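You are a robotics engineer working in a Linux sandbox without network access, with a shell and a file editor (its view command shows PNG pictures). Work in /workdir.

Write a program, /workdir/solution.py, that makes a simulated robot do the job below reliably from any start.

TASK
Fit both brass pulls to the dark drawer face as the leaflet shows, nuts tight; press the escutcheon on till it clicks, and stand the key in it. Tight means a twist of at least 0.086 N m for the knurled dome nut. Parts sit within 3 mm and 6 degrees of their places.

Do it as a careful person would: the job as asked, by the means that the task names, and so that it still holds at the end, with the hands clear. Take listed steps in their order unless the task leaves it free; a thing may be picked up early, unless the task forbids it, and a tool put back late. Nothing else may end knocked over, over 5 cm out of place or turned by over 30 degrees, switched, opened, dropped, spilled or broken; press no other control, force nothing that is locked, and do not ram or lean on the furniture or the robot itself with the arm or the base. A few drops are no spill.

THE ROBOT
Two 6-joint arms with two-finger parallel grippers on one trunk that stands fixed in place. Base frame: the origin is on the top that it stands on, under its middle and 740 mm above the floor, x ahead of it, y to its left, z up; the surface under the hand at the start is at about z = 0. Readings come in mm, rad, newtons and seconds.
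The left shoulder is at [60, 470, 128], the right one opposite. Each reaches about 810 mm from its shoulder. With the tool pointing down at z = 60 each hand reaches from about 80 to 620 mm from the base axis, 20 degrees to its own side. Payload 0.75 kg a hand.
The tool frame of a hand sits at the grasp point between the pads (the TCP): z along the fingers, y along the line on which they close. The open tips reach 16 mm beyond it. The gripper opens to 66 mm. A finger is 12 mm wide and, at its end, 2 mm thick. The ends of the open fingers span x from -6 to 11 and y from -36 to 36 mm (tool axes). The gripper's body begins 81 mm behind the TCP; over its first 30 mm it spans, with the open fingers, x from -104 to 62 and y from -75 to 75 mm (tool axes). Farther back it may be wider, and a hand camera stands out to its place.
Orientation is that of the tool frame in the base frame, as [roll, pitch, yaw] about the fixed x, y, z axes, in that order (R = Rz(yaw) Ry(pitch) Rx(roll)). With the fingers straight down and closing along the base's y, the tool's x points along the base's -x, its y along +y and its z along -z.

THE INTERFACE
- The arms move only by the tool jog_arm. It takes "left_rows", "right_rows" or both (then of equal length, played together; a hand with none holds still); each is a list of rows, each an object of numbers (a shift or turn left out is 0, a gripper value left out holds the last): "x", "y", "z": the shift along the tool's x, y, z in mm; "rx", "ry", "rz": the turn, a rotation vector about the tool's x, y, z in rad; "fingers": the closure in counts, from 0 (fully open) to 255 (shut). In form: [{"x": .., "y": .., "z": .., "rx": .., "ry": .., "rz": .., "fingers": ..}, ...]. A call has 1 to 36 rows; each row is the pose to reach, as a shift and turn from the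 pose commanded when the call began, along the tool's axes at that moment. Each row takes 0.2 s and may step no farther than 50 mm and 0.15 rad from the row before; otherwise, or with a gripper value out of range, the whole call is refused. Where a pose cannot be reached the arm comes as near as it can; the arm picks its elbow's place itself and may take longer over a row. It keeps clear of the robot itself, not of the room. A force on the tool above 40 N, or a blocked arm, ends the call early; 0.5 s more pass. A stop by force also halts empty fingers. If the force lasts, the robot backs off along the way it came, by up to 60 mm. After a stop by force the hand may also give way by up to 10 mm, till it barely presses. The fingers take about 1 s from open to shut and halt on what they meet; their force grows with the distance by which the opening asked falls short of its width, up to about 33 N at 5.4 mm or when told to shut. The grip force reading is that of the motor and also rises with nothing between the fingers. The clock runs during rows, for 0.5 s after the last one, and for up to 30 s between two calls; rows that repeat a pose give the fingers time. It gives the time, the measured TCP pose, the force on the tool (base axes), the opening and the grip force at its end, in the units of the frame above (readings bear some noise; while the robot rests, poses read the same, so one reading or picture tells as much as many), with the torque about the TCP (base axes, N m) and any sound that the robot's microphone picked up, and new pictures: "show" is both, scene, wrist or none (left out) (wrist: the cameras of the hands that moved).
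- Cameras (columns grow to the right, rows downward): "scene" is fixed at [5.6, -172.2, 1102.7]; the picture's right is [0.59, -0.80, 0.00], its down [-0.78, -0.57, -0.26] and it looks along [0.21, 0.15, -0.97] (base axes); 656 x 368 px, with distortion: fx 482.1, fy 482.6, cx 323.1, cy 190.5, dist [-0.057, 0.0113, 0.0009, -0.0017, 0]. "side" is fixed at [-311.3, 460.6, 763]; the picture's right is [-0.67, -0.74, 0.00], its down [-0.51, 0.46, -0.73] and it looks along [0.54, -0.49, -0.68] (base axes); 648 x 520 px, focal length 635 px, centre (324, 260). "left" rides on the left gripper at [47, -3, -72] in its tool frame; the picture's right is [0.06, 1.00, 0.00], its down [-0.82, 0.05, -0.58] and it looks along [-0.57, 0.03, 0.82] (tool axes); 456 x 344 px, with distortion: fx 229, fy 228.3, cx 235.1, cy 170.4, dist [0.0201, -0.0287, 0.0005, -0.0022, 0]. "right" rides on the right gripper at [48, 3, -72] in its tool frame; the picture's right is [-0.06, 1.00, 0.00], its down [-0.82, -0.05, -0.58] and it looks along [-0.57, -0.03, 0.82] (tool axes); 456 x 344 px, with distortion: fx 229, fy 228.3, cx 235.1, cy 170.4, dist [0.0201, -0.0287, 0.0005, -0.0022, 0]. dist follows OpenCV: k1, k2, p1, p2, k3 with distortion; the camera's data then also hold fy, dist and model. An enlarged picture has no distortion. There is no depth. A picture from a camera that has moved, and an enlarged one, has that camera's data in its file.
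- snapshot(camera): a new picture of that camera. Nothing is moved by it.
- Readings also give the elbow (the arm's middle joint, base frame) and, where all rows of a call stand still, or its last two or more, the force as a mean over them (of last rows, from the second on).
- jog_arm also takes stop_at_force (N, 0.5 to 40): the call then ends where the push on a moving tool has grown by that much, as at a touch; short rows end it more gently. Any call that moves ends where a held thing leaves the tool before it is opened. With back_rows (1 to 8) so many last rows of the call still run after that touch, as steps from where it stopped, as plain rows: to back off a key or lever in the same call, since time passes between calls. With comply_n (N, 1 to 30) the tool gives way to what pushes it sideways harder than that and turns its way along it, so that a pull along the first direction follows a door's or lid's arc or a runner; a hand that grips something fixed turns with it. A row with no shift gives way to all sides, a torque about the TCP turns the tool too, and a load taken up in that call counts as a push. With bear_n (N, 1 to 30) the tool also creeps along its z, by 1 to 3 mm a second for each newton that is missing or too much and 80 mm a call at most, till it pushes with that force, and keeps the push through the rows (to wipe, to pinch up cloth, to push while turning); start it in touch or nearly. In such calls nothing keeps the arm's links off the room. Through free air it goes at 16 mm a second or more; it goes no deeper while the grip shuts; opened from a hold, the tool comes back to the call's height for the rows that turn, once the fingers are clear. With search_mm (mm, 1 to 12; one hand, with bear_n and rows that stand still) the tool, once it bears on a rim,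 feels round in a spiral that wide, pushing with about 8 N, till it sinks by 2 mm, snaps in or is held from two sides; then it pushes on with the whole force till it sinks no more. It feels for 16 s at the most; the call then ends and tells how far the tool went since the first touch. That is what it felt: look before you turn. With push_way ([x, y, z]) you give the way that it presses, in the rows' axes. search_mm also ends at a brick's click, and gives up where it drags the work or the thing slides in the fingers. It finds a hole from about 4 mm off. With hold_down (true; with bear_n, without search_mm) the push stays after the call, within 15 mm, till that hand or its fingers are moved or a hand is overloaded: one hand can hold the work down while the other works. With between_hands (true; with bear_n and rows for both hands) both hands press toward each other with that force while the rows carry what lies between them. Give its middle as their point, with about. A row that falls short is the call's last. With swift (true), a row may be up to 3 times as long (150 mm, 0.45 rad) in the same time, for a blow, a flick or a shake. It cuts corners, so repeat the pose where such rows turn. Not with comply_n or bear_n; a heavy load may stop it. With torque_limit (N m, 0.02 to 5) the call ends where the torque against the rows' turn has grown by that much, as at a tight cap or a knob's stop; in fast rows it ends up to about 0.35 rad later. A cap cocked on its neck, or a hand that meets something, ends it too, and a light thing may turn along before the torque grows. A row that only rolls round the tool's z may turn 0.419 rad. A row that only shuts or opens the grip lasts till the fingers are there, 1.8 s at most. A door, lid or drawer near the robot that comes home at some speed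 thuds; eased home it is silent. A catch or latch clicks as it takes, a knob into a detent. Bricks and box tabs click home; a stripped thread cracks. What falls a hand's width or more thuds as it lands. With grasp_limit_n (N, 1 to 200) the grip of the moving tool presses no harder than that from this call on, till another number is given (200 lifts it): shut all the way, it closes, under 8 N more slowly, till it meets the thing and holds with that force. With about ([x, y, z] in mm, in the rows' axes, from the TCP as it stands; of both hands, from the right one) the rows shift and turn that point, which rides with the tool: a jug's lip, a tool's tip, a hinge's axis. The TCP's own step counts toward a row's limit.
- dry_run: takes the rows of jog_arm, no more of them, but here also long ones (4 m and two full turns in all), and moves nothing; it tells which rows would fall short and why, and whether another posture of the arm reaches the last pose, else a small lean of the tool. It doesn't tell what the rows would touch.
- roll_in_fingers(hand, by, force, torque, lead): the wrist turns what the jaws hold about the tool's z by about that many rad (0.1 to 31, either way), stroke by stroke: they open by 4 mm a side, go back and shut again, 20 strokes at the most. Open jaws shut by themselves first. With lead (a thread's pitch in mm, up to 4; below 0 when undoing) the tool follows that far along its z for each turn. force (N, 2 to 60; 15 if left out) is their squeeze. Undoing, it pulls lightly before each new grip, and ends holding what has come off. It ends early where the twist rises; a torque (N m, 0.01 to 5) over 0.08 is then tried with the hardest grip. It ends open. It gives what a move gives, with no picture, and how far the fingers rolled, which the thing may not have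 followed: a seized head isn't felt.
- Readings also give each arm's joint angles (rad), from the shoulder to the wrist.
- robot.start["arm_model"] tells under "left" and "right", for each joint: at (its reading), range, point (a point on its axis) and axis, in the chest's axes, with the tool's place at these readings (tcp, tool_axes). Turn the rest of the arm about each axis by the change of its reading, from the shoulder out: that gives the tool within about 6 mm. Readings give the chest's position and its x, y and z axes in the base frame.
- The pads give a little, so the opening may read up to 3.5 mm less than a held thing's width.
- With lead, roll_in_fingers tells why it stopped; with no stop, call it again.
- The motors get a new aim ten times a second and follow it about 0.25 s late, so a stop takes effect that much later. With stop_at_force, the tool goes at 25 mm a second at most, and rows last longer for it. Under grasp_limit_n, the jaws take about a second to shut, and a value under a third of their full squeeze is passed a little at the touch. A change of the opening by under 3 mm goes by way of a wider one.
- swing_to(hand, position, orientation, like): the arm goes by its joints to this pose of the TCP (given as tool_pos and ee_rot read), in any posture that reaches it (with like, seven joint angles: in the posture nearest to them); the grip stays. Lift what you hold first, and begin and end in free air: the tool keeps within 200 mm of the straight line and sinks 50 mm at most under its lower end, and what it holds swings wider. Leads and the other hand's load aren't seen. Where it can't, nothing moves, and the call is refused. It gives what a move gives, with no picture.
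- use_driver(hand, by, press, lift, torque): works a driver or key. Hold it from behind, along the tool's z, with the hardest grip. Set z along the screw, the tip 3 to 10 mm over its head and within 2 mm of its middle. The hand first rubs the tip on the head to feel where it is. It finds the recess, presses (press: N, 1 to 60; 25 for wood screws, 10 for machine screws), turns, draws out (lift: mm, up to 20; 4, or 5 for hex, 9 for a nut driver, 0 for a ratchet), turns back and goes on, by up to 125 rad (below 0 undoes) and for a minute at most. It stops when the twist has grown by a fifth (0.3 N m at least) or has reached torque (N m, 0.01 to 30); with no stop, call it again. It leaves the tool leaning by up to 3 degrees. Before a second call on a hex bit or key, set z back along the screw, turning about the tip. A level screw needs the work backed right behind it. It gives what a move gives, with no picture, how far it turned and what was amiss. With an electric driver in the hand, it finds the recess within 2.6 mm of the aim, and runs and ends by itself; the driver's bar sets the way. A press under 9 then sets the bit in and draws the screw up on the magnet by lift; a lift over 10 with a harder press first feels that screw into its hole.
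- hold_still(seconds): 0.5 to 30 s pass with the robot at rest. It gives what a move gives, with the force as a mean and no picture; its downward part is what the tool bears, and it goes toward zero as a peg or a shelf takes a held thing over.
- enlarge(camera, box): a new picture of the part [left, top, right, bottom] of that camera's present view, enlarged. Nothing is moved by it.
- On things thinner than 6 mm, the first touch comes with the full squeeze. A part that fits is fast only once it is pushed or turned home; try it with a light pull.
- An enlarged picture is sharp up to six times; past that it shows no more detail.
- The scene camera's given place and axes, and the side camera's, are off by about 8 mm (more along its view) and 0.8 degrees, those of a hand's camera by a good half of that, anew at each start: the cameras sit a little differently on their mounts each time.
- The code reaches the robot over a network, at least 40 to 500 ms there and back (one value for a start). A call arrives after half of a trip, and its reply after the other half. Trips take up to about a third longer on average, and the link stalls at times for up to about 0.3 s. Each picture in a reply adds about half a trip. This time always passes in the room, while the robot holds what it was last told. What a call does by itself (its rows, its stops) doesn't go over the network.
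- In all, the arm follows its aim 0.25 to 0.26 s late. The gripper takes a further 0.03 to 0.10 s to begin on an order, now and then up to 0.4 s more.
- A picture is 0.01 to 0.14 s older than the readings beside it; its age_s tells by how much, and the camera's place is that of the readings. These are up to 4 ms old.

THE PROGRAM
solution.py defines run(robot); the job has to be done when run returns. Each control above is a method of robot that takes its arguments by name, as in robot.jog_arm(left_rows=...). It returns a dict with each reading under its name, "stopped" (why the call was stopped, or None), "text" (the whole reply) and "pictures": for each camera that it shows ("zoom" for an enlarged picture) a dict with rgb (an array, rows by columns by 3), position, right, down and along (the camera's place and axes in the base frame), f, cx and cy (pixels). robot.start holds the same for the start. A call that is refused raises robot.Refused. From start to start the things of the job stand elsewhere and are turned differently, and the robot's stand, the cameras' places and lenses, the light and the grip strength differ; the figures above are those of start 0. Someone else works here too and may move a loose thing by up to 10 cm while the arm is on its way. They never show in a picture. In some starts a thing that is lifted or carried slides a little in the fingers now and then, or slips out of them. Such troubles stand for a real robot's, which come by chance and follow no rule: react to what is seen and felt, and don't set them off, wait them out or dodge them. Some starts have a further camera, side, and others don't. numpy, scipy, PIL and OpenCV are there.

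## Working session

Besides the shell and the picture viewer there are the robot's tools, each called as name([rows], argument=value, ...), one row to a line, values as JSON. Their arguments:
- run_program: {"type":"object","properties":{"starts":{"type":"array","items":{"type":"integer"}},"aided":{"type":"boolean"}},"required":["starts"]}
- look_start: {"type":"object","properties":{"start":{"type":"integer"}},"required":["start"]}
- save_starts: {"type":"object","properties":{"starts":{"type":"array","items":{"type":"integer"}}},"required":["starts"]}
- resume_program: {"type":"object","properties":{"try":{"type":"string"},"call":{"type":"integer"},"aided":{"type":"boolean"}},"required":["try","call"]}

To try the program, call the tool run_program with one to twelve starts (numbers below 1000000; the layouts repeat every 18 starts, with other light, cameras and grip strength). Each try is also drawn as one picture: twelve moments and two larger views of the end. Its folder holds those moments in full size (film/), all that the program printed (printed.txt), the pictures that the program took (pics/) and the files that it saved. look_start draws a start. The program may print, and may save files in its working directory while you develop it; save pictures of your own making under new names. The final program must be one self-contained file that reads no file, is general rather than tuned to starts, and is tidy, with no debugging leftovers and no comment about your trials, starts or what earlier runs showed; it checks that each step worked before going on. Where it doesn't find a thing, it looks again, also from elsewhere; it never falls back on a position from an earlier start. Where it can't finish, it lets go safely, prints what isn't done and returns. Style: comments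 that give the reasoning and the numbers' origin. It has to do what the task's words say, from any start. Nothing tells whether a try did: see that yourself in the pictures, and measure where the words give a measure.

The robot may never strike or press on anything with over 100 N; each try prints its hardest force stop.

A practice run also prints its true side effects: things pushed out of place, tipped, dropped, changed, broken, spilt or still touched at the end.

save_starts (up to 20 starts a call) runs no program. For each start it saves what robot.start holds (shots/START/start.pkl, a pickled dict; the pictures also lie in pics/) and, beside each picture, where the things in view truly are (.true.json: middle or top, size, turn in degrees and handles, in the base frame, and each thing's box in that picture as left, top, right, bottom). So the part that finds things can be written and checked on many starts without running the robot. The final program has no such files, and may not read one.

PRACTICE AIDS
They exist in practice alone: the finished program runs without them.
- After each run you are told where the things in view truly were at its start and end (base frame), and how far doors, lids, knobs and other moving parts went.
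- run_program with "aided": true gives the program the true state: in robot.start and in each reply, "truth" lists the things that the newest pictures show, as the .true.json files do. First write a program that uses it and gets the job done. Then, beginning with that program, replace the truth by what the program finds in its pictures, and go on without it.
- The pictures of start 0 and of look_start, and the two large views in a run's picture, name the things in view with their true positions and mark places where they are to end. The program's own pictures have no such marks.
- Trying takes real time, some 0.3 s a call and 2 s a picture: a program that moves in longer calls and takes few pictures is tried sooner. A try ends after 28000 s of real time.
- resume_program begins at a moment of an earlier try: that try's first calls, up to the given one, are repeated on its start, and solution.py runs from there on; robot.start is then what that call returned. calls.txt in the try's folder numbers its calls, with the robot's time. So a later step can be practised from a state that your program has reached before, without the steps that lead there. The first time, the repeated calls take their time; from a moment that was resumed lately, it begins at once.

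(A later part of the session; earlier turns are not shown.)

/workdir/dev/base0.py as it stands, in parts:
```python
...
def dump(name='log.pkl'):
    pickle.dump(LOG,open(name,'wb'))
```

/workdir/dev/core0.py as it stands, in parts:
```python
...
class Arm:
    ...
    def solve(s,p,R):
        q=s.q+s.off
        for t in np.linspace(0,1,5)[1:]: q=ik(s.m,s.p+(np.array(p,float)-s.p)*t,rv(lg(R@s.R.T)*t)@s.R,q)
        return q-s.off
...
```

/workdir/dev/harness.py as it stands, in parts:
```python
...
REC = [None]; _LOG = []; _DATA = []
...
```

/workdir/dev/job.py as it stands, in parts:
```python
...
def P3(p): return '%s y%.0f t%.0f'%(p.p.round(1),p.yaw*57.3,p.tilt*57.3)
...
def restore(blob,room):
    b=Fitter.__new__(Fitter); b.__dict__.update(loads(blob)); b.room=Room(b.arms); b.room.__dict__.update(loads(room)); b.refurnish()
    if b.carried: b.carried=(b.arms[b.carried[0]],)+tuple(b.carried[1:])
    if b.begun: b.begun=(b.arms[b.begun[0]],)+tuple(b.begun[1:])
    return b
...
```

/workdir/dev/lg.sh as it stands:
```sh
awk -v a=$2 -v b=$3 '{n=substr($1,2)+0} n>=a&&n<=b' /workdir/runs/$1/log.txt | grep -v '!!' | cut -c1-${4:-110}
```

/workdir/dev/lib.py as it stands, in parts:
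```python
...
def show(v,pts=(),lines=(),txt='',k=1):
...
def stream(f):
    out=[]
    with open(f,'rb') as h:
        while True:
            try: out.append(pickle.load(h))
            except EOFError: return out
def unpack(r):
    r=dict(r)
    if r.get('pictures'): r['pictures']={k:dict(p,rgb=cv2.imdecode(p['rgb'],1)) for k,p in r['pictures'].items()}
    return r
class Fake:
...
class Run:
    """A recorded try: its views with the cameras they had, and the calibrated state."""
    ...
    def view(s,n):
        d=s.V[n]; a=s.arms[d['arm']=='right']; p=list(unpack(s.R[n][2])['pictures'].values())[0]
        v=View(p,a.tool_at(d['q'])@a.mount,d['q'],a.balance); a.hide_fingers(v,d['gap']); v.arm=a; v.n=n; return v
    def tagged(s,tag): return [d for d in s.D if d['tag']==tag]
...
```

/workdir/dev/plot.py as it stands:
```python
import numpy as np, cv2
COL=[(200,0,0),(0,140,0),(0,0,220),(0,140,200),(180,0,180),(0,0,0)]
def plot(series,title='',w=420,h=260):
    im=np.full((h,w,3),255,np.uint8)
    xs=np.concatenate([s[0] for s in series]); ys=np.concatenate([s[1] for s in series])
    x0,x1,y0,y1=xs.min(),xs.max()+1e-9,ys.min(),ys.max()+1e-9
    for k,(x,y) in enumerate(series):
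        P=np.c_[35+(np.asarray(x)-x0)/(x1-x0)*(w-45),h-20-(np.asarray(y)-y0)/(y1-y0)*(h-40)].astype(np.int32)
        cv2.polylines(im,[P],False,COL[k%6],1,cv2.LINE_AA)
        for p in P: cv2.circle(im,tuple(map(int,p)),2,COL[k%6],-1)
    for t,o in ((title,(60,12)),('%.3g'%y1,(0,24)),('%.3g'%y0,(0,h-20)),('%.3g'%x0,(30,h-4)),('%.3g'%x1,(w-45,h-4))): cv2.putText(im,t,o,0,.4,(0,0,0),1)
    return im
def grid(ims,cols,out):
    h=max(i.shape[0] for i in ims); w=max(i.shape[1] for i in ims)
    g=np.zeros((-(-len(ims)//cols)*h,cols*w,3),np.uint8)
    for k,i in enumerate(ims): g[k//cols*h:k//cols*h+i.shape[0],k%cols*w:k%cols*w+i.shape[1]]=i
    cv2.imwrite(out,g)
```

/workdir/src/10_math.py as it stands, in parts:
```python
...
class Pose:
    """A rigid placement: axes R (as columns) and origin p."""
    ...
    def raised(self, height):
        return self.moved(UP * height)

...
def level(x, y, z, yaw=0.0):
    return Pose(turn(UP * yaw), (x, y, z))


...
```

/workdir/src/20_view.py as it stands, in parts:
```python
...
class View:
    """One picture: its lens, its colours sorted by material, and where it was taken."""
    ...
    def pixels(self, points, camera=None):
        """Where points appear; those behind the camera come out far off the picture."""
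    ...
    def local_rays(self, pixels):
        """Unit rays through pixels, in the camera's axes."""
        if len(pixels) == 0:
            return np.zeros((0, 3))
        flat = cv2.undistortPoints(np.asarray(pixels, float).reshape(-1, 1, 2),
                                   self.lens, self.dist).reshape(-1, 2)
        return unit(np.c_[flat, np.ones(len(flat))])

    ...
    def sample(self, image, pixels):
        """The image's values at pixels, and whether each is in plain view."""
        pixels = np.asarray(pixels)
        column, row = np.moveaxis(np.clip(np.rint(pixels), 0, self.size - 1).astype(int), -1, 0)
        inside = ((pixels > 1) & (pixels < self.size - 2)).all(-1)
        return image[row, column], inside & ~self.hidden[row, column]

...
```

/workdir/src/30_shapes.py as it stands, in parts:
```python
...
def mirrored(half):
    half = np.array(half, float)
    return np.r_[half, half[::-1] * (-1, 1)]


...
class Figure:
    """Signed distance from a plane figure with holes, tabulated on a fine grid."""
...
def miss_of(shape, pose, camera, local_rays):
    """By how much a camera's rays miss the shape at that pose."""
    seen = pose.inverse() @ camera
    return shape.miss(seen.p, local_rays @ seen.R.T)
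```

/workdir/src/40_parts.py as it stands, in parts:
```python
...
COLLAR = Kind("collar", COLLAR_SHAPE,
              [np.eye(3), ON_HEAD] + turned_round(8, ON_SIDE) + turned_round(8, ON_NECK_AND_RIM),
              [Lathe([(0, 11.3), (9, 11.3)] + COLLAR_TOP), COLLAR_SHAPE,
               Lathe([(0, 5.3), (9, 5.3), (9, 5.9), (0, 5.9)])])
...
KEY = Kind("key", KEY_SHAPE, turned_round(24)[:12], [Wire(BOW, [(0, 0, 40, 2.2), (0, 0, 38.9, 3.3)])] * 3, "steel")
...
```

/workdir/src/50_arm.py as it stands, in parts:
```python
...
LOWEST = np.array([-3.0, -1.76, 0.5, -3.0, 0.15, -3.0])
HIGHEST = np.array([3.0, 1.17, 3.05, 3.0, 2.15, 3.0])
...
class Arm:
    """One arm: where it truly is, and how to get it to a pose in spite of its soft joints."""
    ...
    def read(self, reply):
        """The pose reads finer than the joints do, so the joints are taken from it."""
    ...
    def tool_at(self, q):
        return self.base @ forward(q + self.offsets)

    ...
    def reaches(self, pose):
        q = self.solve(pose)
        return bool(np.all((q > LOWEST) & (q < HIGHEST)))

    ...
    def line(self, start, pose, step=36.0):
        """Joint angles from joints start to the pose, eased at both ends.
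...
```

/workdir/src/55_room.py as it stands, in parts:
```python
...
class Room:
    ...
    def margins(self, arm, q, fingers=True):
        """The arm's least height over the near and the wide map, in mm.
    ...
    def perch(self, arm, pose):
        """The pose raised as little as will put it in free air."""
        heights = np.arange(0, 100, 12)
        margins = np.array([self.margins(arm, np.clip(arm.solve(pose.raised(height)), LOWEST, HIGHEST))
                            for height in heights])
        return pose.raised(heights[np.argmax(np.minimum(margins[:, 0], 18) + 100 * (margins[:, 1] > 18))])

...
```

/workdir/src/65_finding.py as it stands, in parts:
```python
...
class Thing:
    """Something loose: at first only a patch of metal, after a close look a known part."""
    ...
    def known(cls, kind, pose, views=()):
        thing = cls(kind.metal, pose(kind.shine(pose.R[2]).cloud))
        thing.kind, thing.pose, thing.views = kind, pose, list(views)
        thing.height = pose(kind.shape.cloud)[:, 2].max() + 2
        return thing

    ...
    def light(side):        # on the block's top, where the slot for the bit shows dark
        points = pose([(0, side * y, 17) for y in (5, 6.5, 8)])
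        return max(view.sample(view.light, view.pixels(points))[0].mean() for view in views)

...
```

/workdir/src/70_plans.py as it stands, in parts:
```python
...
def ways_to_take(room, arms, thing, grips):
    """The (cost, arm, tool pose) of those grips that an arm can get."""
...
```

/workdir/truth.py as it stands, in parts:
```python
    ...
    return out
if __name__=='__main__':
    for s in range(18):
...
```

```bash
cd /workdir && bash dev/lg.sh 024_start20 195 430 130 | grep -v "settle in" | head -120
```

```text
[195 458]    sink 5.8 [ 0.8 -0.6 -3.8] [-3  5  9]
[195 458]    lower left -0.2
[200 467]    fit is_seen bail [270.8 155.3  40. ] y-90 t0 0.92
[201 471] DONE bail t=471
[201 471] CHECK bail
[204 479]  sighted right [ 319. -212.   10.] 53 -> (array([ 315., -208.,   10.]), 57)
[207 484]  identify ['bac', 'bai', 'esc'] [ 315. -208.   10.] -> 0.91 escutcheon [ 314.1 -211.7   19.5] y-87 t1
[210 499]  sighted left [126. 102.  10.] 71 -> (array([126., 101.,  10.]), 70)
[213 506]  identify ['bac', 'bai', 'esc'] [126. 101.  10.] -> 0.94 bail [123.1 113.5   2.2] y10 t3
[213 506]  PICK bail left [123.1 113.5   2.2] y10 t3 tool t3 q5 -1.6
[218 525]    fit pick bail [123.2 113.5   2.4] y10 t3 0.96
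[223 538]    sink 12.3 [ 0.8 -2.3  1.2] [-1  5  1]
[224 541]    sink 3.5 [ 0.3 -1.7 -0.5] [-2  5  4]
[224 541]    lower left -0.5
[225 543]    shut 6.8
[226 545]   held [ 3.3 38.  11.8] y180 t180 gap 6.8 28.9
[226 545] CHECK mount
[226 545]  MOUNT bail left [271.7 -53.1  40. ]
[228 552]    fit in_hand bail [214.5   3.8  75.9] y-89 t1 0.98
[228 552]   in hand moved [ 0.7 -0.1 -0.6] [ 0.1 -0.6 -0.1] gap 6.8
[232 563]    sink 12.6 [-0.1 -1.  -3.4] [-2  6  4]
[233 566]    sink 5.9 [ 0.2 -1.8 -3.4] [-1  6  6]
[233 566]    lower left -0.0
[238 574]    fit is_seen bail [271.9 -55.8  40. ] y-90 t0 0.94
[238 574] TROUBLE the bail is not on its seat
[238 574] CHECK free_hands
[240 580] CHECK bail
[277 677]  sighted right [ 321. -306.   55.] 24 -> (array([ 318., -304.,   55.]), 24)
[280 682]  identify ['key'] [ 318. -304.   55.] -> 0.89 key [ 317.9 -305.2   11.3] y90 t0
[280 682] stock b423,-208/19 b340,-389/17 b252,-193/14 b80,-293/19 b195,46/15 b129,-174/15 b318,-210/53 b338,-126/20 b132,-45/20 b
[282 698]  sighted right [ 318. -211.   10.] 53 -> (array([ 316., -208.,   10.]), 57)
[285 704]  identify ['bac', 'bai', 'esc'] [ 316. -208.   10.] -> 0.92 escutcheon [ 314.1 -211.7   19.3] y-87 t1
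[287 718]  sighted right [248. -56.  42.] 68 -> (array([248., -55.,  42.]), 68)
[290 724]  identify ['bac', 'bai', 'esc'] [248. -55.  42.] -> 0.96 bail [272.4 -55.2  40.5] y-90 t0
[290 724]  PICK bail right [272.4 -55.2  40.5] y-90 t0 tool t0 q5 -0.4
[294 739]    fit pick bail [272.5 -55.   40.9] y-89 t0 0.99
[296 746]    sink 14.9 [-0.4  0.3 -1. ] [-1 -2  1]
[297 748]    sink 1.1 [-0.4  0.2 -1.2] [-1 -3  3]
[297 748]    lower left -1.2
[298 750]    shut 7.1
[299 753]   held [  3.4 -38.   11.4] y-0 t180 gap 7.1 28.7
[299 753] CHECK mount
[299 753]  MOUNT bail right [271.7 -53.1  40. ]
[301 757]    fit in_hand bail [352.7 -53.6  74.4] y-90 t1 0.97
[301 757]   in hand moved [-0.1 -0.4  0.1] [ 0.1 -1.   0.6] gap 7.1
[307 774]    sink 11.9 [-0.1 -0.5 -3.8] [-1 -1  7]
[308 776]    sink 5.8 [-0.1 -0.5 -3.9] [-3 -8  8]
[308 776]    lower left -0.2
[313 785]    fit is_seen bail [271.9 -53.9  40. ] y-89 t0 0.99
[314 789] DONE bail t=789
[314 789] CHECK collar
[316 794]  sighted right [ 341. -389.   10.] 17 -> (array([ 340., -389.,   10.]), 17)
[319 800]  identify ['col', 'nut'] [ 340. -389.   10.] -> 0.92 nut [ 338.8 -394.1    6.8] y159 t90
[321 820]  sighted right [  80. -294.   10.] 19 -> (array([  80., -294.,   10.]), 19)
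[324 826]  identify ['col', 'nut'] [  80. -294.   10.] -> 0.91 collar [  79.8 -293.5    0.1] y-0 t0
[334 826]  PICK collar right [  79.8 -293.5    0.1] y-0 t0 tool t-0 q5 -0.0
[335 847] TROUBLE there is no clear way for the right arm
[335 847] CHECK free_hands
[337 850] CHECK collar
[340 855]  sighted right [  80. -293.   12.] 18 -> (array([  80., -293.,   10.]), 19)
[343 860]  identify ['col', 'nut'] [  80. -293.   10.] -> 0.92 collar [  79.8 -293.5   -0. ] y0 t0
[352 860]  PICK collar right [  79.8 -293.5   -0. ] y0 t0 tool t-0 q5 -0.6
[353 880] TROUBLE there is no clear way for the right arm
[353 880] CHECK free_hands
[355 884] CHECK collar
[358 889]  sighted right [  80. -293.   12.] 18 -> (array([  80., -294.,   10.]), 19)
[361 894]  identify ['col', 'nut'] [  80. -294.   10.] -> 0.92 collar [  79.9 -293.7    0. ] y0 t0
[369 894]  PICK collar right [  79.9 -293.7    0. ] y0 t0 tool t-0 q5 0.5
[370 911] TROUBLE there is no clear way for the right arm
[370 911] CHECK free_hands
[372 916] CHECK collar
[375 921]  sighted right [  80. -294.   12.] 18 -> (array([  80., -294.,   10.]), 19)
[378 926]  identify ['col', 'nut'] [  80. -294.   10.] -> 0.92 collar [  79.9 -293.8   -0.1] y0 t0
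[384 926]  PICK collar right [  79.9 -293.8   -0.1] y0 t0 tool t-0 q5 -1.1
[385 950] TROUBLE there is no clear way for the right arm
[385 950] CHECK free_hands
[387 954] CHECK collar
[390 960]  sighted right [  80. -294.   12.] 18 -> (array([  80., -294.,   10.]), 19)
[393 965]  identify ['col', 'nut'] [  80. -294.   10.] -> 0.91 collar [  79.8 -293.5    0.2] y0 t0
[397 965]  PICK collar right [  79.8 -293.5    0.2] y0 t0 tool t-0 q5 1.0
[398 985] TROUBLE there is no clear way for the right arm
[398 985] CHECK free_hands
[400 990] CHECK collar
[403 996]  sighted right [  80. -294.   12.] 18 -> (array([  80., -294.,   10.]), 19)
[406 1001]  identify ['col', 'nut'] [  80. -294.   10.] -> 0.92 collar [  79.6 -293.5   -0.3] y0 t0
[408 1001]  PICK collar right [  79.6 -293.5   -0.3] y0 t0 tool t-0 q5 1.5
[409 1016] TROUBLE there is no clear way for the right arm
[409 1016] CHECK free_hands
[411 1021] CHECK collar
[414 1028]  sighted right [  80. -293.   12.] 18 -> (array([  80., -294.,   10.]), 19)
[417 1033]  identify ['col', 'nut'] [  80. -294.   10.] -> 0.92 collar [  80.  -293.6    0. ] y-0 t0
[417 1033]   ways square_grips 0 best 99.0
```

```bash
cd /workdir && bash dev/lg.sh 024_start20 417 470 130 | grep -v "settle in" | head -30; cat > dev/t31.py <<'E'
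from lib import *
exec(open('/workdir/dev/harness.py').read().split('_follow = Arm.follow')[0]); exec(open('/workdir/dev/job.py').read().split('RESUME=None')[0])
def restored(name,n):
    D=stream('/workdir/runs/%s/data.pkl'%name); REC[0]=Fake(None); T=lambda t:[d for d in D if d['tag']==t]
    c=[d for d in T('check') if d['n']==n][-1]; return D,restore(c['blob'],T('room')[-1]['blob'])
E
cat > dev/t38.py <<'E'
from t31 import *
D,b=restored('024_start20',335); arm=b.arms[1]; room=b.room
print('tool',P3(arm.tool),arm.q,arm.gap)
th=Thing.known(COLLAR,level(79.8,-293.5,0))
for c,a,tool in sorted(ways_to_take(room,b.arms,th,square_grips),key=lambda w:w[0])[:3]:
    pose=room.perch(arm,tool.raised(35)); print(c,a.name,P3(tool),P3(pose),arm.solve(pose),arm.reaches(pose))
    start,end=room.perch(arm,arm.tool),room.perch(arm,pose)
    first,last=(np.clip(arm.solve(p),LOWEST,HIGHEST) for p in (start,end))
    print(' margins',room.margins(arm,first),room.margins(arm,last),P3(start),P3(end))
    path=[first]+arm.line(first,end); print(np.array([room.margins(arm,q) for q in path]).T)
E
cd dev && python t38.py
```

```text
[417 1033]  identify ['col', 'nut'] [  80. -294.   10.] -> 0.92 collar [  80.  -293.6    0. ] y-0 t0
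[417 1033]   ways square_grips 0 best 99.0
[468 1033]   ways tipped_grips 40 best 0.8
[468 1033]  PICK collar right [  80.  -293.6    0. ] y-0 t0 tool t14 q5 -0.4
tool [  45.7 -269.7  101.1] y-90 t166 [ 1.64 -0.27  2.31  0.07  1.32  0.1 ] 33.9
0.005006936750846781 right [  79.8 -291.3   21. ] y-90 t180 [  79.8 -291.3   56. ] y-90 t180 [ 1.48 -0.44  2.6   0.05  0.95 -0.05] True
 margins [72.98093947562157, 70.51169549005846] [-1650.652129753954, -1650.652129753954] [  45.7 -269.7  101.1] y-90 t166 [  79.8 -291.3   56. ] y-90 t180
[[   72.98    67.      56.71    47.63    38.64    29.75 -1650.65]
 [   70.51    65.89    56.71    47.63 -1644.55 -1648.57 -1650.65]]
3.0467225370532893 right [  80.9 -291.6   21. ] y-120 t180 [  80.9 -291.6   56. ] y-120 t180 [ 1.48 -0.44  2.6   0.05  0.95  0.47] True
 margins [72.98093947562157, 70.51169549005846] [-1650.7614384789576, -1650.7614384789576] [  45.7 -269.7  101.1] y-90 t166 [  80.9 -291.6   56. ] y-120 t180
[[   72.98    67.2     57.19    48.2     39.12    29.91 -1650.76]
 [   70.51    66.09    57.19    48.03 -1644.61 -1648.66 -1650.76]]
3.056757320418377 right [  78.7 -291.6   21. ] y-60 t180 [  78.7 -291.6   56. ] y-60 t180 [ 1.49 -0.44  2.6   0.05  0.95 -0.57] True
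 margins [72.98093947562157, 70.51169549005846] [-1650.8401241536274, -1650.8401241536274] [  45.7 -269.7  101.1] y-90 t166 [  78.7 -291.6   56. ] y-60 t180
[[   72.98    68.19    61.19    53.56    47.05    40.68    34.44 -1649.33 -1650.84]
 [   70.51    67.05    60.23    53.56    47.05 -1643.54 -1646.38 -1649.33 -1650.84]]
```

```bash
cd /workdir && echo == 22; bash dev/lg.sh 024_start22 228 262 130 | head -22; echo == 30; bash dev/lg.sh 024_start30 236 252 130;  echo == 35; bash dev/lg.sh 024_start35 222 250 130
```

```text
== 22
[229 628]  sighted left [354. 236.  10.] 70 -> (array([345., 235.,  10.]), 75)
[232 635]  identify ['bac', 'bai', 'esc'] [345. 235.  10.] -> 0.96 bail [331.8 225.4  12.3] y128 t25
[232 635]   ways square_grips 1 best 3.5
[232 635]  PICK bail left [331.8 225.4  12.3] y128 t25 tool t25 q5 0.0
[236 652]    fit pick bail [332.  225.1  12.3] y128 t25 0.94
[239 663]    settle in 2 [ 2.5 -3.8 13.4]
[240 666]    sink 10.8 [ 1.8 -3.5  4. ] [0 0 3]
[241 668]    sink 4.0 [-0.4 -1.9  0.7] [-2  4  1]
[241 668]    lower left 0.7
[242 671]    shut 6.7
[243 674]   held [  4.5 -38.   14.5] y1 t179 gap 6.7 25.7
[243 674]  PUT bail left [227.3 -13.4   2.2] y-97 t1 tool t-0
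[245 686] TROUBLE the left arm stopped: stopped in row 1 (left hand): the held thing left the tool; the commanded pose is now the 
[245 686] CHECK free_hands
[249 694] CHECK bail
== 30
[236 582]  sighted left [209. 187.  10.] 70 -> (array([210., 187.,  10.]), 70)
[239 588]  identify ['bac', 'bai', 'esc'] [210. 187.  10.] -> 0.94 bail [225.1 187.9   2.2] y-79 t4
[239 588]  PICK bail left [225.1 187.9   2.2] y-79 t4 tool t4 q5 0.2
[243 602]    fit pick bail [225.3 187.8   2.3] y-79 t3 0.97
[244 606]    settle in 0 [ 1.4 -3.6 12.4]
[245 608]    sink 7.8 [ 0.6 -2.1  4.8] [0 1 2]
[246 611]    sink 7.2 [-0.3  0.1 -0.7] [-1  3  8]
[246 611]    lower left -0.7
[247 613]    shut 7.0
[248 615] TROUBLE the bail has slipped in the fingers
[248 615] CHECK free_hands
[249 617] TROUBLE the left arm stopped: stopped in row 1 (left hand): the held thing left the tool; the commanded pose is now the 
[249 617] CHECK free_hands
[251 620] CHECK bail
== 35
[222 536]  sighted left [138. 163.   4.] 72 -> (array([136., 165.,  10.]), 70)
[225 542]  identify ['bac', 'bai', 'esc'] [136. 165.  10.] -> 0.96 bail [151.7 166.3   2.2] y-78 t3
[225 542]   ways square_grips 1 best 0.2
[225 542]  PICK bail left [151.7 166.3   2.2] y-78 t3 tool t3 q5 0.1
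[229 555]    fit pick bail [151.9 166.    2.2] y-79 t3 0.98
[231 562]    settle in 1 [ 1.  -4.8 12.1]
[232 564]    sink 7.8 [-0.  -1.5  2.4] [-1  4  0]
[233 566]    sink 4.8 [ 0.  -0.7 -0.5] [-1  6 11]
[233 566]    lower left -0.5
[234 569]    shut 7.2
[235 571]   held [ 3.9 38.  12.2] y-180 t180 gap 7.2 21.9
[235 571] CHECK mount
[235 571]  MOUNT bail left [268.5  60.3  40. ]
[236 575] TROUBLE the left arm stopped: stopped in row 7 (left hand): the held thing left the tool; the commanded pose is now the 
[236 575] CHECK free_hands
[240 582] CHECK bail
```

```bash
cd /workdir && echo == 25; bash dev/lg.sh 024_start25 858 925 130 | grep -v CHECK; echo == 30; bash dev/lg.sh 024_start30 138 175 130 | grep -v CHECK
```

```text
== 25
[858 2516]    sink -3.0 [-0.1  0.5  3.1] [ 3 -4 -2]
[859 2520]    roll -2.69 q5 -2.69 T -0.13 [321.8  45.1  57.2] gap 24.4 
[860 2522]    settle in 1 [-0.3  0.6 -0.3]
[861 2524]    shut 13.6
[862 2528]    roll 0.60 q5 -2.37 T -0.22 [322.   44.8  53.5] gap 12.7 stopped in row 8 (left hand): the torque grew by the amount 
[863 2531]    roll 0.20 q5 -2.20 T 0.32 [321.9  44.3  53.5] gap 12.7 
[863 2531]   tightens True
[866 2538] DONE nut t=2538
[866 2538]  PICK escutcheon right [ 365.2 -348.5   19.5] y-95 t2 tool t2 q5 -1.2
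[871 2553]    fit pick escutcheon [ 365.1 -348.    19. ] y-94 t2 0.92
[872 2557]    settle in 0 [ 4.5  1.5 14.7]
[873 2560]    sink 7.8 [3.3 1.2 9.5] [-2  0  2]
[874 2563]    sink 7.8 [1.  0.1 2.8] [-3 -2  1]
[875 2565]    sink 2.8 [1.3 0.4 2.6] [-2 -1  2]
[875 2565]    lower left 2.6
[875 2565] TROUBLE the fingers land on something beside the escutcheon
[881 2579]  sighted right [ 368. -349.   20.] 53 -> (array([ 369., -351.,   10.]), 57)
[884 2585]  identify ['bac', 'bai', 'esc'] [ 369. -351.   10.] -> 0.95 escutcheon [ 365.3 -348.3   19.5] y-94 t2
[884 2585]   ways square_grips 0 best 99.0
[884 2585]   ways tipped_grips 28 best 0.6
[884 2585]  PICK escutcheon right [ 365.3 -348.3   19.5] y-94 t2 tool t2 q5 -2.7
[889 2606]    fit pick escutcheon [ 364.8 -348.2   19.1] y-95 t2 0.95
[891 2613]    settle in 1 [ 3.6  2.1 14.4]
[892 2616]    sink 7.7 [2.3 0.9 7.9] [-3 -1  1]
[893 2619]    sink 7.7 [-0.4 -0.1  2.3] [-3 -2  2]
[894 2621]    sink 2.3 [-0.6 -0.1  0.9] [-3 -2  1]
[894 2621]    lower left 0.9
[895 2624]    shut 45.0
[896 2626]   held [ 3.8  0.  15.7] y89 t180 gap 45.0 33.4
[896 2626]  PUT escutcheon right [193.5 -61.5   0.3] y138 t0 tool t-0
[900 2644]    sink 11.7 [-170.4  284.4  -17.5] [ 0 -4  5]
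[900 2644]    lower left 0.5
[903 2650]  PICK escutcheon right [194.  -64.2   0. ] y138 t0 tool t-0 q5 2.0
[907 2658]    fit pick escutcheon [193.4 -65.    0.4] y137 t0 0.97
[908 2663]    settle in 0 [ 1.2  3.7 15. ]
[909 2666]    sink 13.4 [-0.2 -0.6  2.7] [-2 -6  0]
[910 2668]    sink 4.7 [-0.1 -0.9 -0.6] [-2 -5  2]
[910 2668]    lower left -0.6
[911 2670]    shut 36.5
[912 2673]   held [ 3.8  1.4 15.4] y-1 t180 gap 36.5 33.2
[912 2673]  MOUNT escutcheon right [330.6 -98.4  36. ]
[914 2682]    fit in_hand escutcheon [370.4 -96.6  71.4] y-91 t1 0.94
[914 2682]   in hand moved [-0.6 -0.   0.5] [-0.2 -0.5  0.3] gap 36.5
[917 2691]    settle in 2 [0.4 1.4 5.2]
[918 2694]    sink 12.2 [ 0.   0.3 -4.3] [-2 -4  1]
[919 2696]    sink 7.0 [ 0.3  0.6 -5.2] [-3 -6  5]
[919 2696]    lower left 0.2
[924 2705]    fit is_seen escutcheon [330.8 -97.4  36. ] y-90 t0 0.88
[925 2709] DONE escutcheon t=2709
[925 2709]  PICK key right [ 367.1 -453.2   11. ] y-90 t2 tool t2 q5 -1.6
== 30
[140 327]  identify ['bac', 'bai'] [276. 477.  10.] -> 0.84 backplate [274.  474.2  18.7] y-91 t23
[140 327]   ways square_grips 0 best 99.0
[140 327]   ways tipped_grips 18 best 1.0
[140 327]  PICK backplate left [274.  474.2  18.7] y-91 t23 tool t20 q5 -1.7
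[144 344]    fit pick backplate [273.5 474.6  18.2] y-91 t22 0.93
[147 354]    settle in 2 [ 6.7 -0.8 12.9]
[148 356]    sink 3.7 [ 5.3 -0.7  8.8] [-3  0  0]
[149 358]    sink 3.7 [ 4.1 -1.   6.2] [0 0 2]
[150 360]    sink 3.7 [ 3.  -0.7  2.6] [-2  0  2]
[151 363]    sink 3.7 [ 1.9 -0.7  0.6] [-4  0  6]
[152 365]    sink 3.7 [ 2.2 -0.7  0.5] [-3  1 14]
[152 365]    lower left 0.5
[153 368]    shut 0.0
[155 372] TROUBLE the fingers shut to 0.0 mm, which is not a backplate
[161 386]  sighted left [274. 474.  19.] 104 -> (array([291., 511.,  10.]), 106)
[163 391]  sighted left [274. 474.  19.] 104 -> (array([287., 511.,  10.]), 107)
[166 397]  identify ['bac', 'bai'] [287. 511.  10.] -> 0.92 backplate [286.6 510.   15.3] y-113 t12
[166 397]  PICK backplate left [286.6 510.   15.3] y-113 t12 tool t12 q5 -1.1
[170 408]    fit pick backplate [286.9 510.5  15.3] y-113 t12 0.90
[172 415]    settle in 1 [ 6.8  0.6 15.1]
[173 418]    sink 4.2 [ 4.8 -0.3 10.8] [-3  1  1]
[174 420]    sink 4.2 [ 3.6 -0.5  6.6] [-3 -1  2]
[175 422]    sink 4.2 [ 2.3 -0.5  1.8] [-2  0  1]
```

```bash
cd /workdir && bash dev/lg.sh 024_start35 560 595 150 | grep -v CHECK; echo ...; bash dev/lg.sh 024_start35 868 930 150 | grep -v CHECK
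```

```text
[560 1504]    sink -3.0 [-0.3  0.   2.8] [ 0  2 -2]
[561 1509]    roll -5.40 q5 -2.69 T -0.16 [ 272.6 -187.    58. ] gap 24.2 
[562 1511]    settle in 1 [0.2 0.9 1.5]
[563 1513]    shut 13.2
[564 1519]    roll 5.33 q5 2.69 T 0.07 [ 272.  -187.2   54.2] gap 13.1 
[567 1525]    sink -3.0 [0.9 0.3 4.3] [ 3  2 -2]
[568 1530]    roll -5.40 q5 -2.69 T -0.09 [ 273.4 -186.6   59.3] gap 23.9 
[569 1532]    settle in 1 [0.9 0.2 0.5]
[570 1534]    shut 13.6
[571 1542]    roll 5.33 q5 2.70 T 0.11 [ 271.9 -187.4   52.9] gap 13.5 
[574 1548]    sink -3.0 [0.5 0.3 3. ] [ 3  1 -3]
[575 1553]    roll -5.40 q5 -2.69 T -0.16 [ 272.9 -186.5   57.6] gap 24.4 
[577 1557]    settle in 2 [0.6 0.3 1.4]
[578 1559]    shut 13.6
[579 1567]    roll 5.34 q5 2.70 T 0.05 [ 272.1 -186.7   54.2] gap 13.2 
[582 1573]    sink -3.0 [1.1 0.7 4.5] [ 3  3 -2]
[583 1578]    roll -5.40 q5 -2.69 T -0.11 [ 272.6 -186.3   59.6] gap 23.9 
[584 1580]    settle in 1 [-0.1  0.6  0.8]
[585 1582]    shut 13.1
[586 1587] TROUBLE the right arm stopped: stopped in row 9 (right hand): the held thing left the tool; the commanded pose is now the measured one
[593 1606]    settle in 0 [ 2.   1.8 13.5]
[594 1608]    sink 9.0 [ 0.4 -0.6  3.5] [-2 -4  0]
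[595 1611]    sink 3.5 [ 0.4 -0.8 -0. ] [-1 -4  1]
[595 1611]    lower left -0.0
...
[868 2402]    roll 5.35 q5 2.70 T 0.07 [268.1  98.3  52.9] gap 13.1 
[871 2408]    sink -3.0 [-0.3 -0.2  1. ] [ 0  0 -4]
[872 2413]    roll -5.40 q5 -2.70 T -0.09 [269.4  96.4  57.1] gap 23.8 
[873 2415]    settle in 1 [ 0.1 -0.8 -0.1]
[874 2417]    shut 13.4
[875 2423]    roll 5.34 q5 2.69 T 0.14 [269.6  97.   52.6] gap 13.7 
[878 2430]    sink -3.0 [ 2.3 -1.2  1.6] [ 1 -1 -4]
[879 2434]    roll -5.40 q5 -2.69 T -0.07 [270.6  96.5  56.5] gap 24.6 
[882 2441]    settle in 3 [ 0.5 -1.1  1.7]
[883 2443]    shut 13.4
[884 2446] TROUBLE the left arm stopped: stopped in row 4 (left hand): the held thing left the tool; the commanded pose is now the measured one
[893 2466]    settle in 2 [ 2.1 -2.1 14.7]
[894 2469]    sink 13.9 [0.9 0.2 0.4] [-4  5  0]
[895 2471]    sink 0.4 [1.  0.1 0.3] [-2  3  0]
[895 2471]    lower left 0.3
[896 2474]    sink -3.0 [ 1.5 -0.7  3.4] [ 2 -4 -2]
[897 2476]    roll -0.06 q5 -2.70 T -0.06 [270.1  99.1  56.9] gap 23.9 
[899 2480]    settle in 2 [ 0.5 -0.4  0.1]
[900 2482]    shut 13.8
[901 2489] TROUBLE the left arm stopped: stopped in row 13 (left hand): the held thing left the tool; the commanded pose is now the measured one
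[908 2504]    settle in 0 [ 1.9 -1.9 14.4]
[909 2507]    sink 13.8 [ 0.9 -0.4  0.7] [0 2 2]
[910 2509]    sink 0.7 [ 0.9 -0.4  0.5] [-2  2  1]
[910 2509]    lower left 0.5
[911 2512]    sink -3.0 [ 1.5 -1.2  3.1] [ 2 -4 -2]
[912 2514]    roll -0.05 q5 -2.70 T -0.05 [269.4  98.3  56.7] gap 24.0 
[913 2516]    settle in 1 [0.2 0.1 0.6]
[914 2518]    shut 13.6
[915 2524]    roll 0.60 q5 -2.05 T 0.23 [267.1  96.5  54. ] gap 13.4 
[916 2528] TROUBLE the left arm stopped: stopped in row 13 (left hand): the held thing left the tool; the commanded pose is now the measured one
[923 2545]    settle in 0 [ 1.3 -1.9 13.1]
[924 2548]    sink 13.1 [ 0.1 -0.4  0.8] [-2  2  2]
[924 2548]    lower left 0.8
[925 2550]    sink -3.0 [ 0.5 -0.5  3. ] [ 2 -2 -3]
[926 2552]    roll -0.06 q5 -2.69 T -0.11 [267.8  99.1  56.4] gap 24.1 
[928 2556]    settle in 2 [-0.5  0.6 -1.2]
[929 2559]    shut 13.7
[930 2564]    roll 0.60 q5 -2.14 T -0.13 [269.1 100.4  52. ] gap 13.4 stopped in row 12 (left hand): the torque grew by the amount asked; the commande
```

```bash
cd /workdir && grep -l crack runs/*/log.txt; grep -h "heard" runs/02*/log.txt | grep -o "heard[^']*" | sort | uniq -c; cat > dev/t37.py <<'E'
from lib import *
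names=[os.path.basename(p) for p in sorted(glob.glob('/workdir/runs/0[12]*_start*')) if os.path.exists(p+'/data.pkl') and os.path.exists(p+'/rec.pkl') and int(os.path.basename(p)[:3])>=14]
items=[]
for name in names:
    try: r=Run(name); r.arms
    except Exception as e: print('skip',name); continue
    for d in r.tagged('fit'):
        if d['who']=='identify' and d['kind']=='key' and d['score']>.7:
            pose=Pose(d['R'],d['p'])
            if pose.yaw>0: pose=pose@level(0,0,0,np.pi)
            V=[]
            for n in d['views']:
                v=r.view(n); V.append((list(unpack(r.R[n][2])['pictures'].values())[0],v.camera.R,v.camera.p,v.arm.balance,v.hidden))
            items.append((name,d['n'],(pose.R,pose.p),V)); print(name,d['n'],pose.p.round(1),round(pose.yaw*57.3),round(pose.tilt*57.3))
print(len(items)); pickle.dump(items,open('/workdir/v/keys.pkl','wb'))
E
cd dev && python t37.py
```

```text
      2 heard: pop
     10 heard: snap
017_start0 104 [ 370.5 -451.1   10.5] -89 2
017_start12 104 [ 365.5 -246.8   10.9] -89 2
017_start4 104 [ 373.2 -340.7   11.2] -88 2
019_start0 98 [ 370.9 -451.4   11.1] -89 2
019_start1 101 [ 369.9 -251.6   11. ] -90 1
019_start10 104 [ 368.9 -348.3   11.1] -89 1
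019_start10 883 [ 369.  -347.7   11.1] -89 1
019_start2 104 [ 317.7 -303.8   10.2] -89 1
019_start5 107 [ 322.9 -347.8   11.4] -89 1
019_start5 310 [ 322.5 -347.5   11.9] -89 2
019_start8 107 [ 373.6 -347.3    9.5] -89 2
skip 020_start5
021_start0 98 [ 370.3 -452.9   10.6] -89 2
021_start0 834 [ 371.4 -453.3   10.3] -90 1
021_start5 107 [ 322.2 -348.2   11.2] -89 2
skip 024_start23
024_start25 98 [ 367.1 -453.2   11. ] -90 2
skip 024_start27
024_start29 106 [ 370.  -299.4   10.4] -89 3
024_start30 101 [ 366.3 -247.6   11.8] -89 2
024_start30 291 [ 366.9 -248.5   11.2] -89 1
skip 024_start31
skip 024_start33
024_start34 104 [ 314.2 -248.3   11.7] -89 1
024_start35 104 [ 316.6 -401.1   11.3] -90 2
024_start35 280 [ 318.5 -399.4   10.4] -89 2
21
```

```bash
cd /workdir && cat > dev/t39.py <<'E'
from lib import *
def key_items():
    out=[]
    for name,n,(R,p),V in pickle.load(open('/workdir/v/keys.pkl','rb')):
        vs=[]
        for pic,cR,cp,bal,hid in V:
            v=View(pic,Pose(cR,cp),None,bal); v.hidden=hid; vs.append(v)
        out.append((name,n,Pose(R,p),vs))
    return out
if __name__=='__main__':
    ims=[]
    I=key_items()
    for name,n,pose,vs in [I[i] for i in (1,6,8,13,16,17,18,19)]:
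        for v in vs:
            g=np.moveaxis(np.mgrid[-18:18:.2,-18:18:.2,17:18],0,-1)[:,:,0]
            px=v.pixels(pose(g)).astype(np.float32); im=cv2.remap(np.float32(v.rgb),px,None,cv2.INTER_LINEAR)
            im=np.clip(im*1.3,0,255).astype(np.uint8)[:,:,::-1].copy(); cv2.putText(im,'%s %d'%(name[:3]+name[9:],n),(2,12),0,.4,(0,255,0),1); ims.append(im)
    grid(ims,6,'/workdir/v/o.png')
    name,n,pose,vs=I[16]; grid([show(v) for v in vs],2,'/workdir/v/a.png')
E
cd dev && python t39.py
```

```text
(no output)
```

View /workdir/v/o.png

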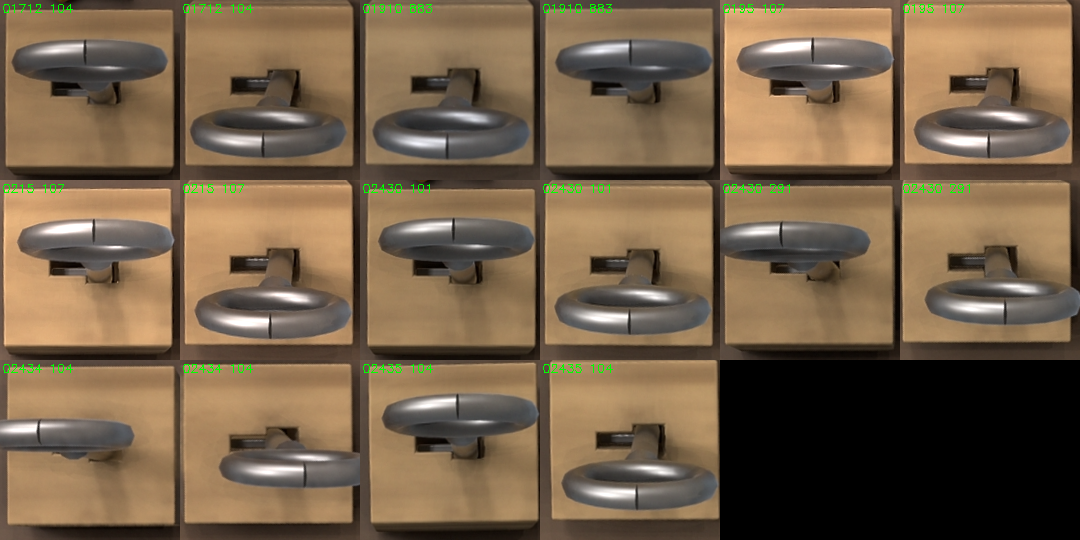

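View /workdir/v/a.png

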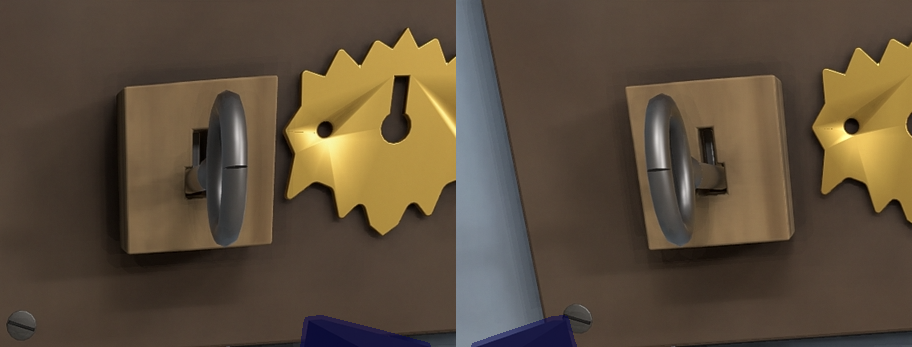

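```bash
cd /workdir && cat > dev/t40.py <<'E'
from t39 import *
KEYWAY=Figure(mirrored([(0,3.8),(3.8,3.8),(3.8,-3.8),(1.8,-3.8),(1.8,-10.3),(0,-10.3)]))
def slot_side(pose,views):
    x,y=np.mgrid[-10:10.1:.5,-16:16.1:.5]
    points=pose(np.stack([x,y,np.full(x.shape,17.)],-1))
    sc=np.zeros((2,13,13))
    pattern=np.float32(np.clip(-KEYWAY(x,y),-.5,.5)*(KEYWAY(x,y)<2.5))[6:-6,6:-6]
    for v in views:
        px=v.pixels(points); light,plain=v.sample(v.light,px)
        plain&=miss_of(KEY.shining[0],pose,v.camera,v.local_rays(px.reshape(-1,2))).reshape(x.shape)>1
        dark=np.float32(plain*np.clip(4*(0.75-light/np.median(light[plain])),-1,1))
        for k in (0,1): sc[k]+=cv2.matchTemplate(dark,pattern[:,::1-2*k].copy(),cv2.TM_CCORR)
    return sc.reshape(2,-1).max(1),[ (np.array(np.unravel_index(s.argmax(),s.shape))-6)/2 for s in sc]
for name,n,pose,vs in key_items():
    s,o=slot_side(pose,vs); print(name,n,s.round(),'%.0f'%(s[0]-s[1]),o, ['%.0f'%-np.diff(slot_side(pose,[v])[0])[0] for v in vs])
E
cd dev && python t40.py
```

```text
017_start0 104 [293. 200.] 93 [array([-0.5,  2. ]), array([0., 2.])] ['70', '-9']
017_start12 104 [288. 204.] 85 [array([-1. ,  2.5]), array([0. , 2.5])] ['-18', '66']
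017_start4 104 [288. 196.] 93 [array([-0.5,  2.5]), array([0. , 2.5])] ['-16', '61']
019_start0 98 [296. 200.] 96 [array([-0.5,  2. ]), array([0., 2.])] ['69', '-12']
019_start1 101 [257. 186.] 71 [array([-1. ,  1.5]), array([-0.5,  1.5])] ['-18', '69']
019_start10 104 [246. 184.] 62 [array([-1. ,  2.5]), array([-0.5,  2.5])] ['-8', '58']
019_start10 883 [289. 199.] 90 [array([-1. ,  2.5]), array([-0.5,  2.5])] ['66', '-19']
019_start2 104 [290. 197.] 93 [array([-1.,  2.]), array([-0.5,  2. ])] ['-12', '73']
019_start5 107 [291. 192.] 99 [array([-1.,  2.]), array([-0.5,  2. ])] ['-20', '69']
019_start5 310 [281. 191.] 90 [array([-1. ,  2.5]), array([-0.5,  2.5])] ['-15', '63']
019_start8 107 [277. 192.] 85 [array([-1. ,  2.5]), array([-0.5,  2.5])] ['-17', '62']
021_start0 98 [294. 197.] 97 [array([-1. ,  2.5]), array([-0.5,  2.5])] ['60', '-12']
021_start0 834 [262. 198.] 63 [array([-1.5,  2. ]), array([-1. ,  1.5])] ['57', '-23']
021_start5 107 [291. 192.] 99 [array([-1. ,  2.5]), array([-0.5,  2. ])] ['-14', '67']
024_start25 98 [285. 195.] 89 [array([-1. ,  2.5]), array([-0.5,  2. ])] ['61', '-19']
024_start29 106 [260. 194.] 65 [array([-0.5,  3. ]), array([0. , 2.5])] ['-25', '39']
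024_start30 101 [279. 193.] 87 [array([-1. ,  2.5]), array([0. , 2.5])] ['-15', '58']
024_start30 291 [253. 194.] 58 [array([-1.5,  2. ]), array([-1. ,  1.5])] ['-23', '62']
024_start34 104 [191. 186.] 5 [array([-1.5,  2. ]), array([-3. , -0.5])] ['-20', '41']
024_start35 104 [278. 199.] 79 [array([-2.,  3.]), array([-1.,  3.])] ['-13', '67']
024_start35 280 [190. 171.] 19 [array([-1. ,  1.5]), array([-3. ,  0.5])] ['41', '-20']
```

```bash
cd /workdir && cat > dev/t41.py <<'E'
from lib import *
items=[]; H=[]
for name in '019_start1 019_start2 019_start8 021_start0 024_start25 024_start29 024_start30 024_start34 024_start35'.split():
    r=Run(name)
    for d in r.tagged('fit'):
        if d['who'] in('pick','in_hand') and d['kind']=='key':
            pose=Pose(d['R'],d['p']); n=d['views'][0]; v=r.view(n)
            rec=(name,n,(pose.R,pose.p),[(list(unpack(r.R[n][2])['pictures'].values())[0],v.camera.R,v.camera.p,v.arm.balance,v.hidden)])
            if d['who']=='pick':
                if pose.yaw>0: pose=pose@level(0,0,0,np.pi); rec=rec[:2]+((pose.R,pose.p),)+rec[3:]
                items.append(rec)
            else:
                H=[h for h in H if h[:2]!=rec[:2] or h[4]>d['score']]
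                if not any(h[:2]==rec[:2] for h in H): H.append(rec+(d['score'],v.arm.tool_at(v.joints).R))
pickle.dump(items,open('/workdir/v/keys_pick.pkl','wb')); pickle.dump(H,open('/workdir/v/keys_hand.pkl','wb')); print(len(items),[(h[0],h[1],round(h[4],2)) for h in H])
E
cd dev && python t41.py && sed -i "s/def key_items():/def key_items(f='keys'):/; s#open('/workdir/v/keys.pkl','rb')):#open('/workdir/v/%s.pkl'%f,'rb')):#; s/for name,n,(R,p),V in/for name,n,(R,p),V,*more in/" t39.py && sed -i "s/in key_items():/in key_items('keys_pick'):/" t40.py && python t40.py && python - <<'E'
from t39 import *
ims=[]
for name,n,pose,vs in key_items('keys_pick'):
    v=vs[0]; g=np.moveaxis(np.mgrid[-18:18:.2,-18:18:.2,17:18],0,-1)[:,:,0]
    px=v.pixels(pose(g)).astype(np.float32); im=cv2.remap(np.float32(v.rgb),px,None,cv2.INTER_LINEAR)
    im=np.clip(im*1.3,0,255).astype(np.uint8)[:,:,::-1].copy(); cv2.putText(im,'%s %d'%(name[:3]+name[9:],n),(2,12),0,.4,(0,255,0),1); ims.append(im)
grid(ims,5,'/workdir/v/o.png')
E
```

```text
9 [('019_start1', 180, 0.94), ('019_start2', 167, 0.98), ('019_start8', 171, 0.83), ('021_start0', 1000, 0.95), ('024_start25', 938, 0.96), ('024_start29', 951, 0.86), ('024_start30', 1011, 0.6), ('024_start30', 1021, 0.59), ('024_start30', 1025, 0.59), ('024_start30', 1029, 0.6), ('024_start34', 1167, 0.66), ('024_start34', 1175, 0.78), ('024_start35', 972, 0.92)]
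019_start1 167 [239. 141.] 98 [array([0. , 1.5]), array([0., 1.])] ['98']
019_start2 159 [245. 155.] 91 [array([-0.5,  2. ]), array([0. , 1.5])] ['91']
019_start8 163 [210. 150.] 61 [array([0., 2.]), array([1.5, 2. ])] ['61']
021_start0 992 [208. 154.] 54 [array([-0.5,  1.5]), array([1.5, 1.5])] ['54']
024_start25 929 [204. 147.] 57 [array([0. , 2.5]), array([1.5, 2. ])] ['57']
024_start29 944 [235. 147.] 88 [array([0., 3.]), array([1. , 2.5])] ['88']
024_start30 1001 [249. 159.] 90 [array([-2.,  2.]), array([-2. ,  1.5])] ['90']
024_start34 1159 [234. 146.] 88 [array([0. , 2.5]), array([0.5, 2. ])] ['88']
024_start35 962 [202. 150.] 52 [array([0., 2.]), array([2., 2.])] ['52']
```

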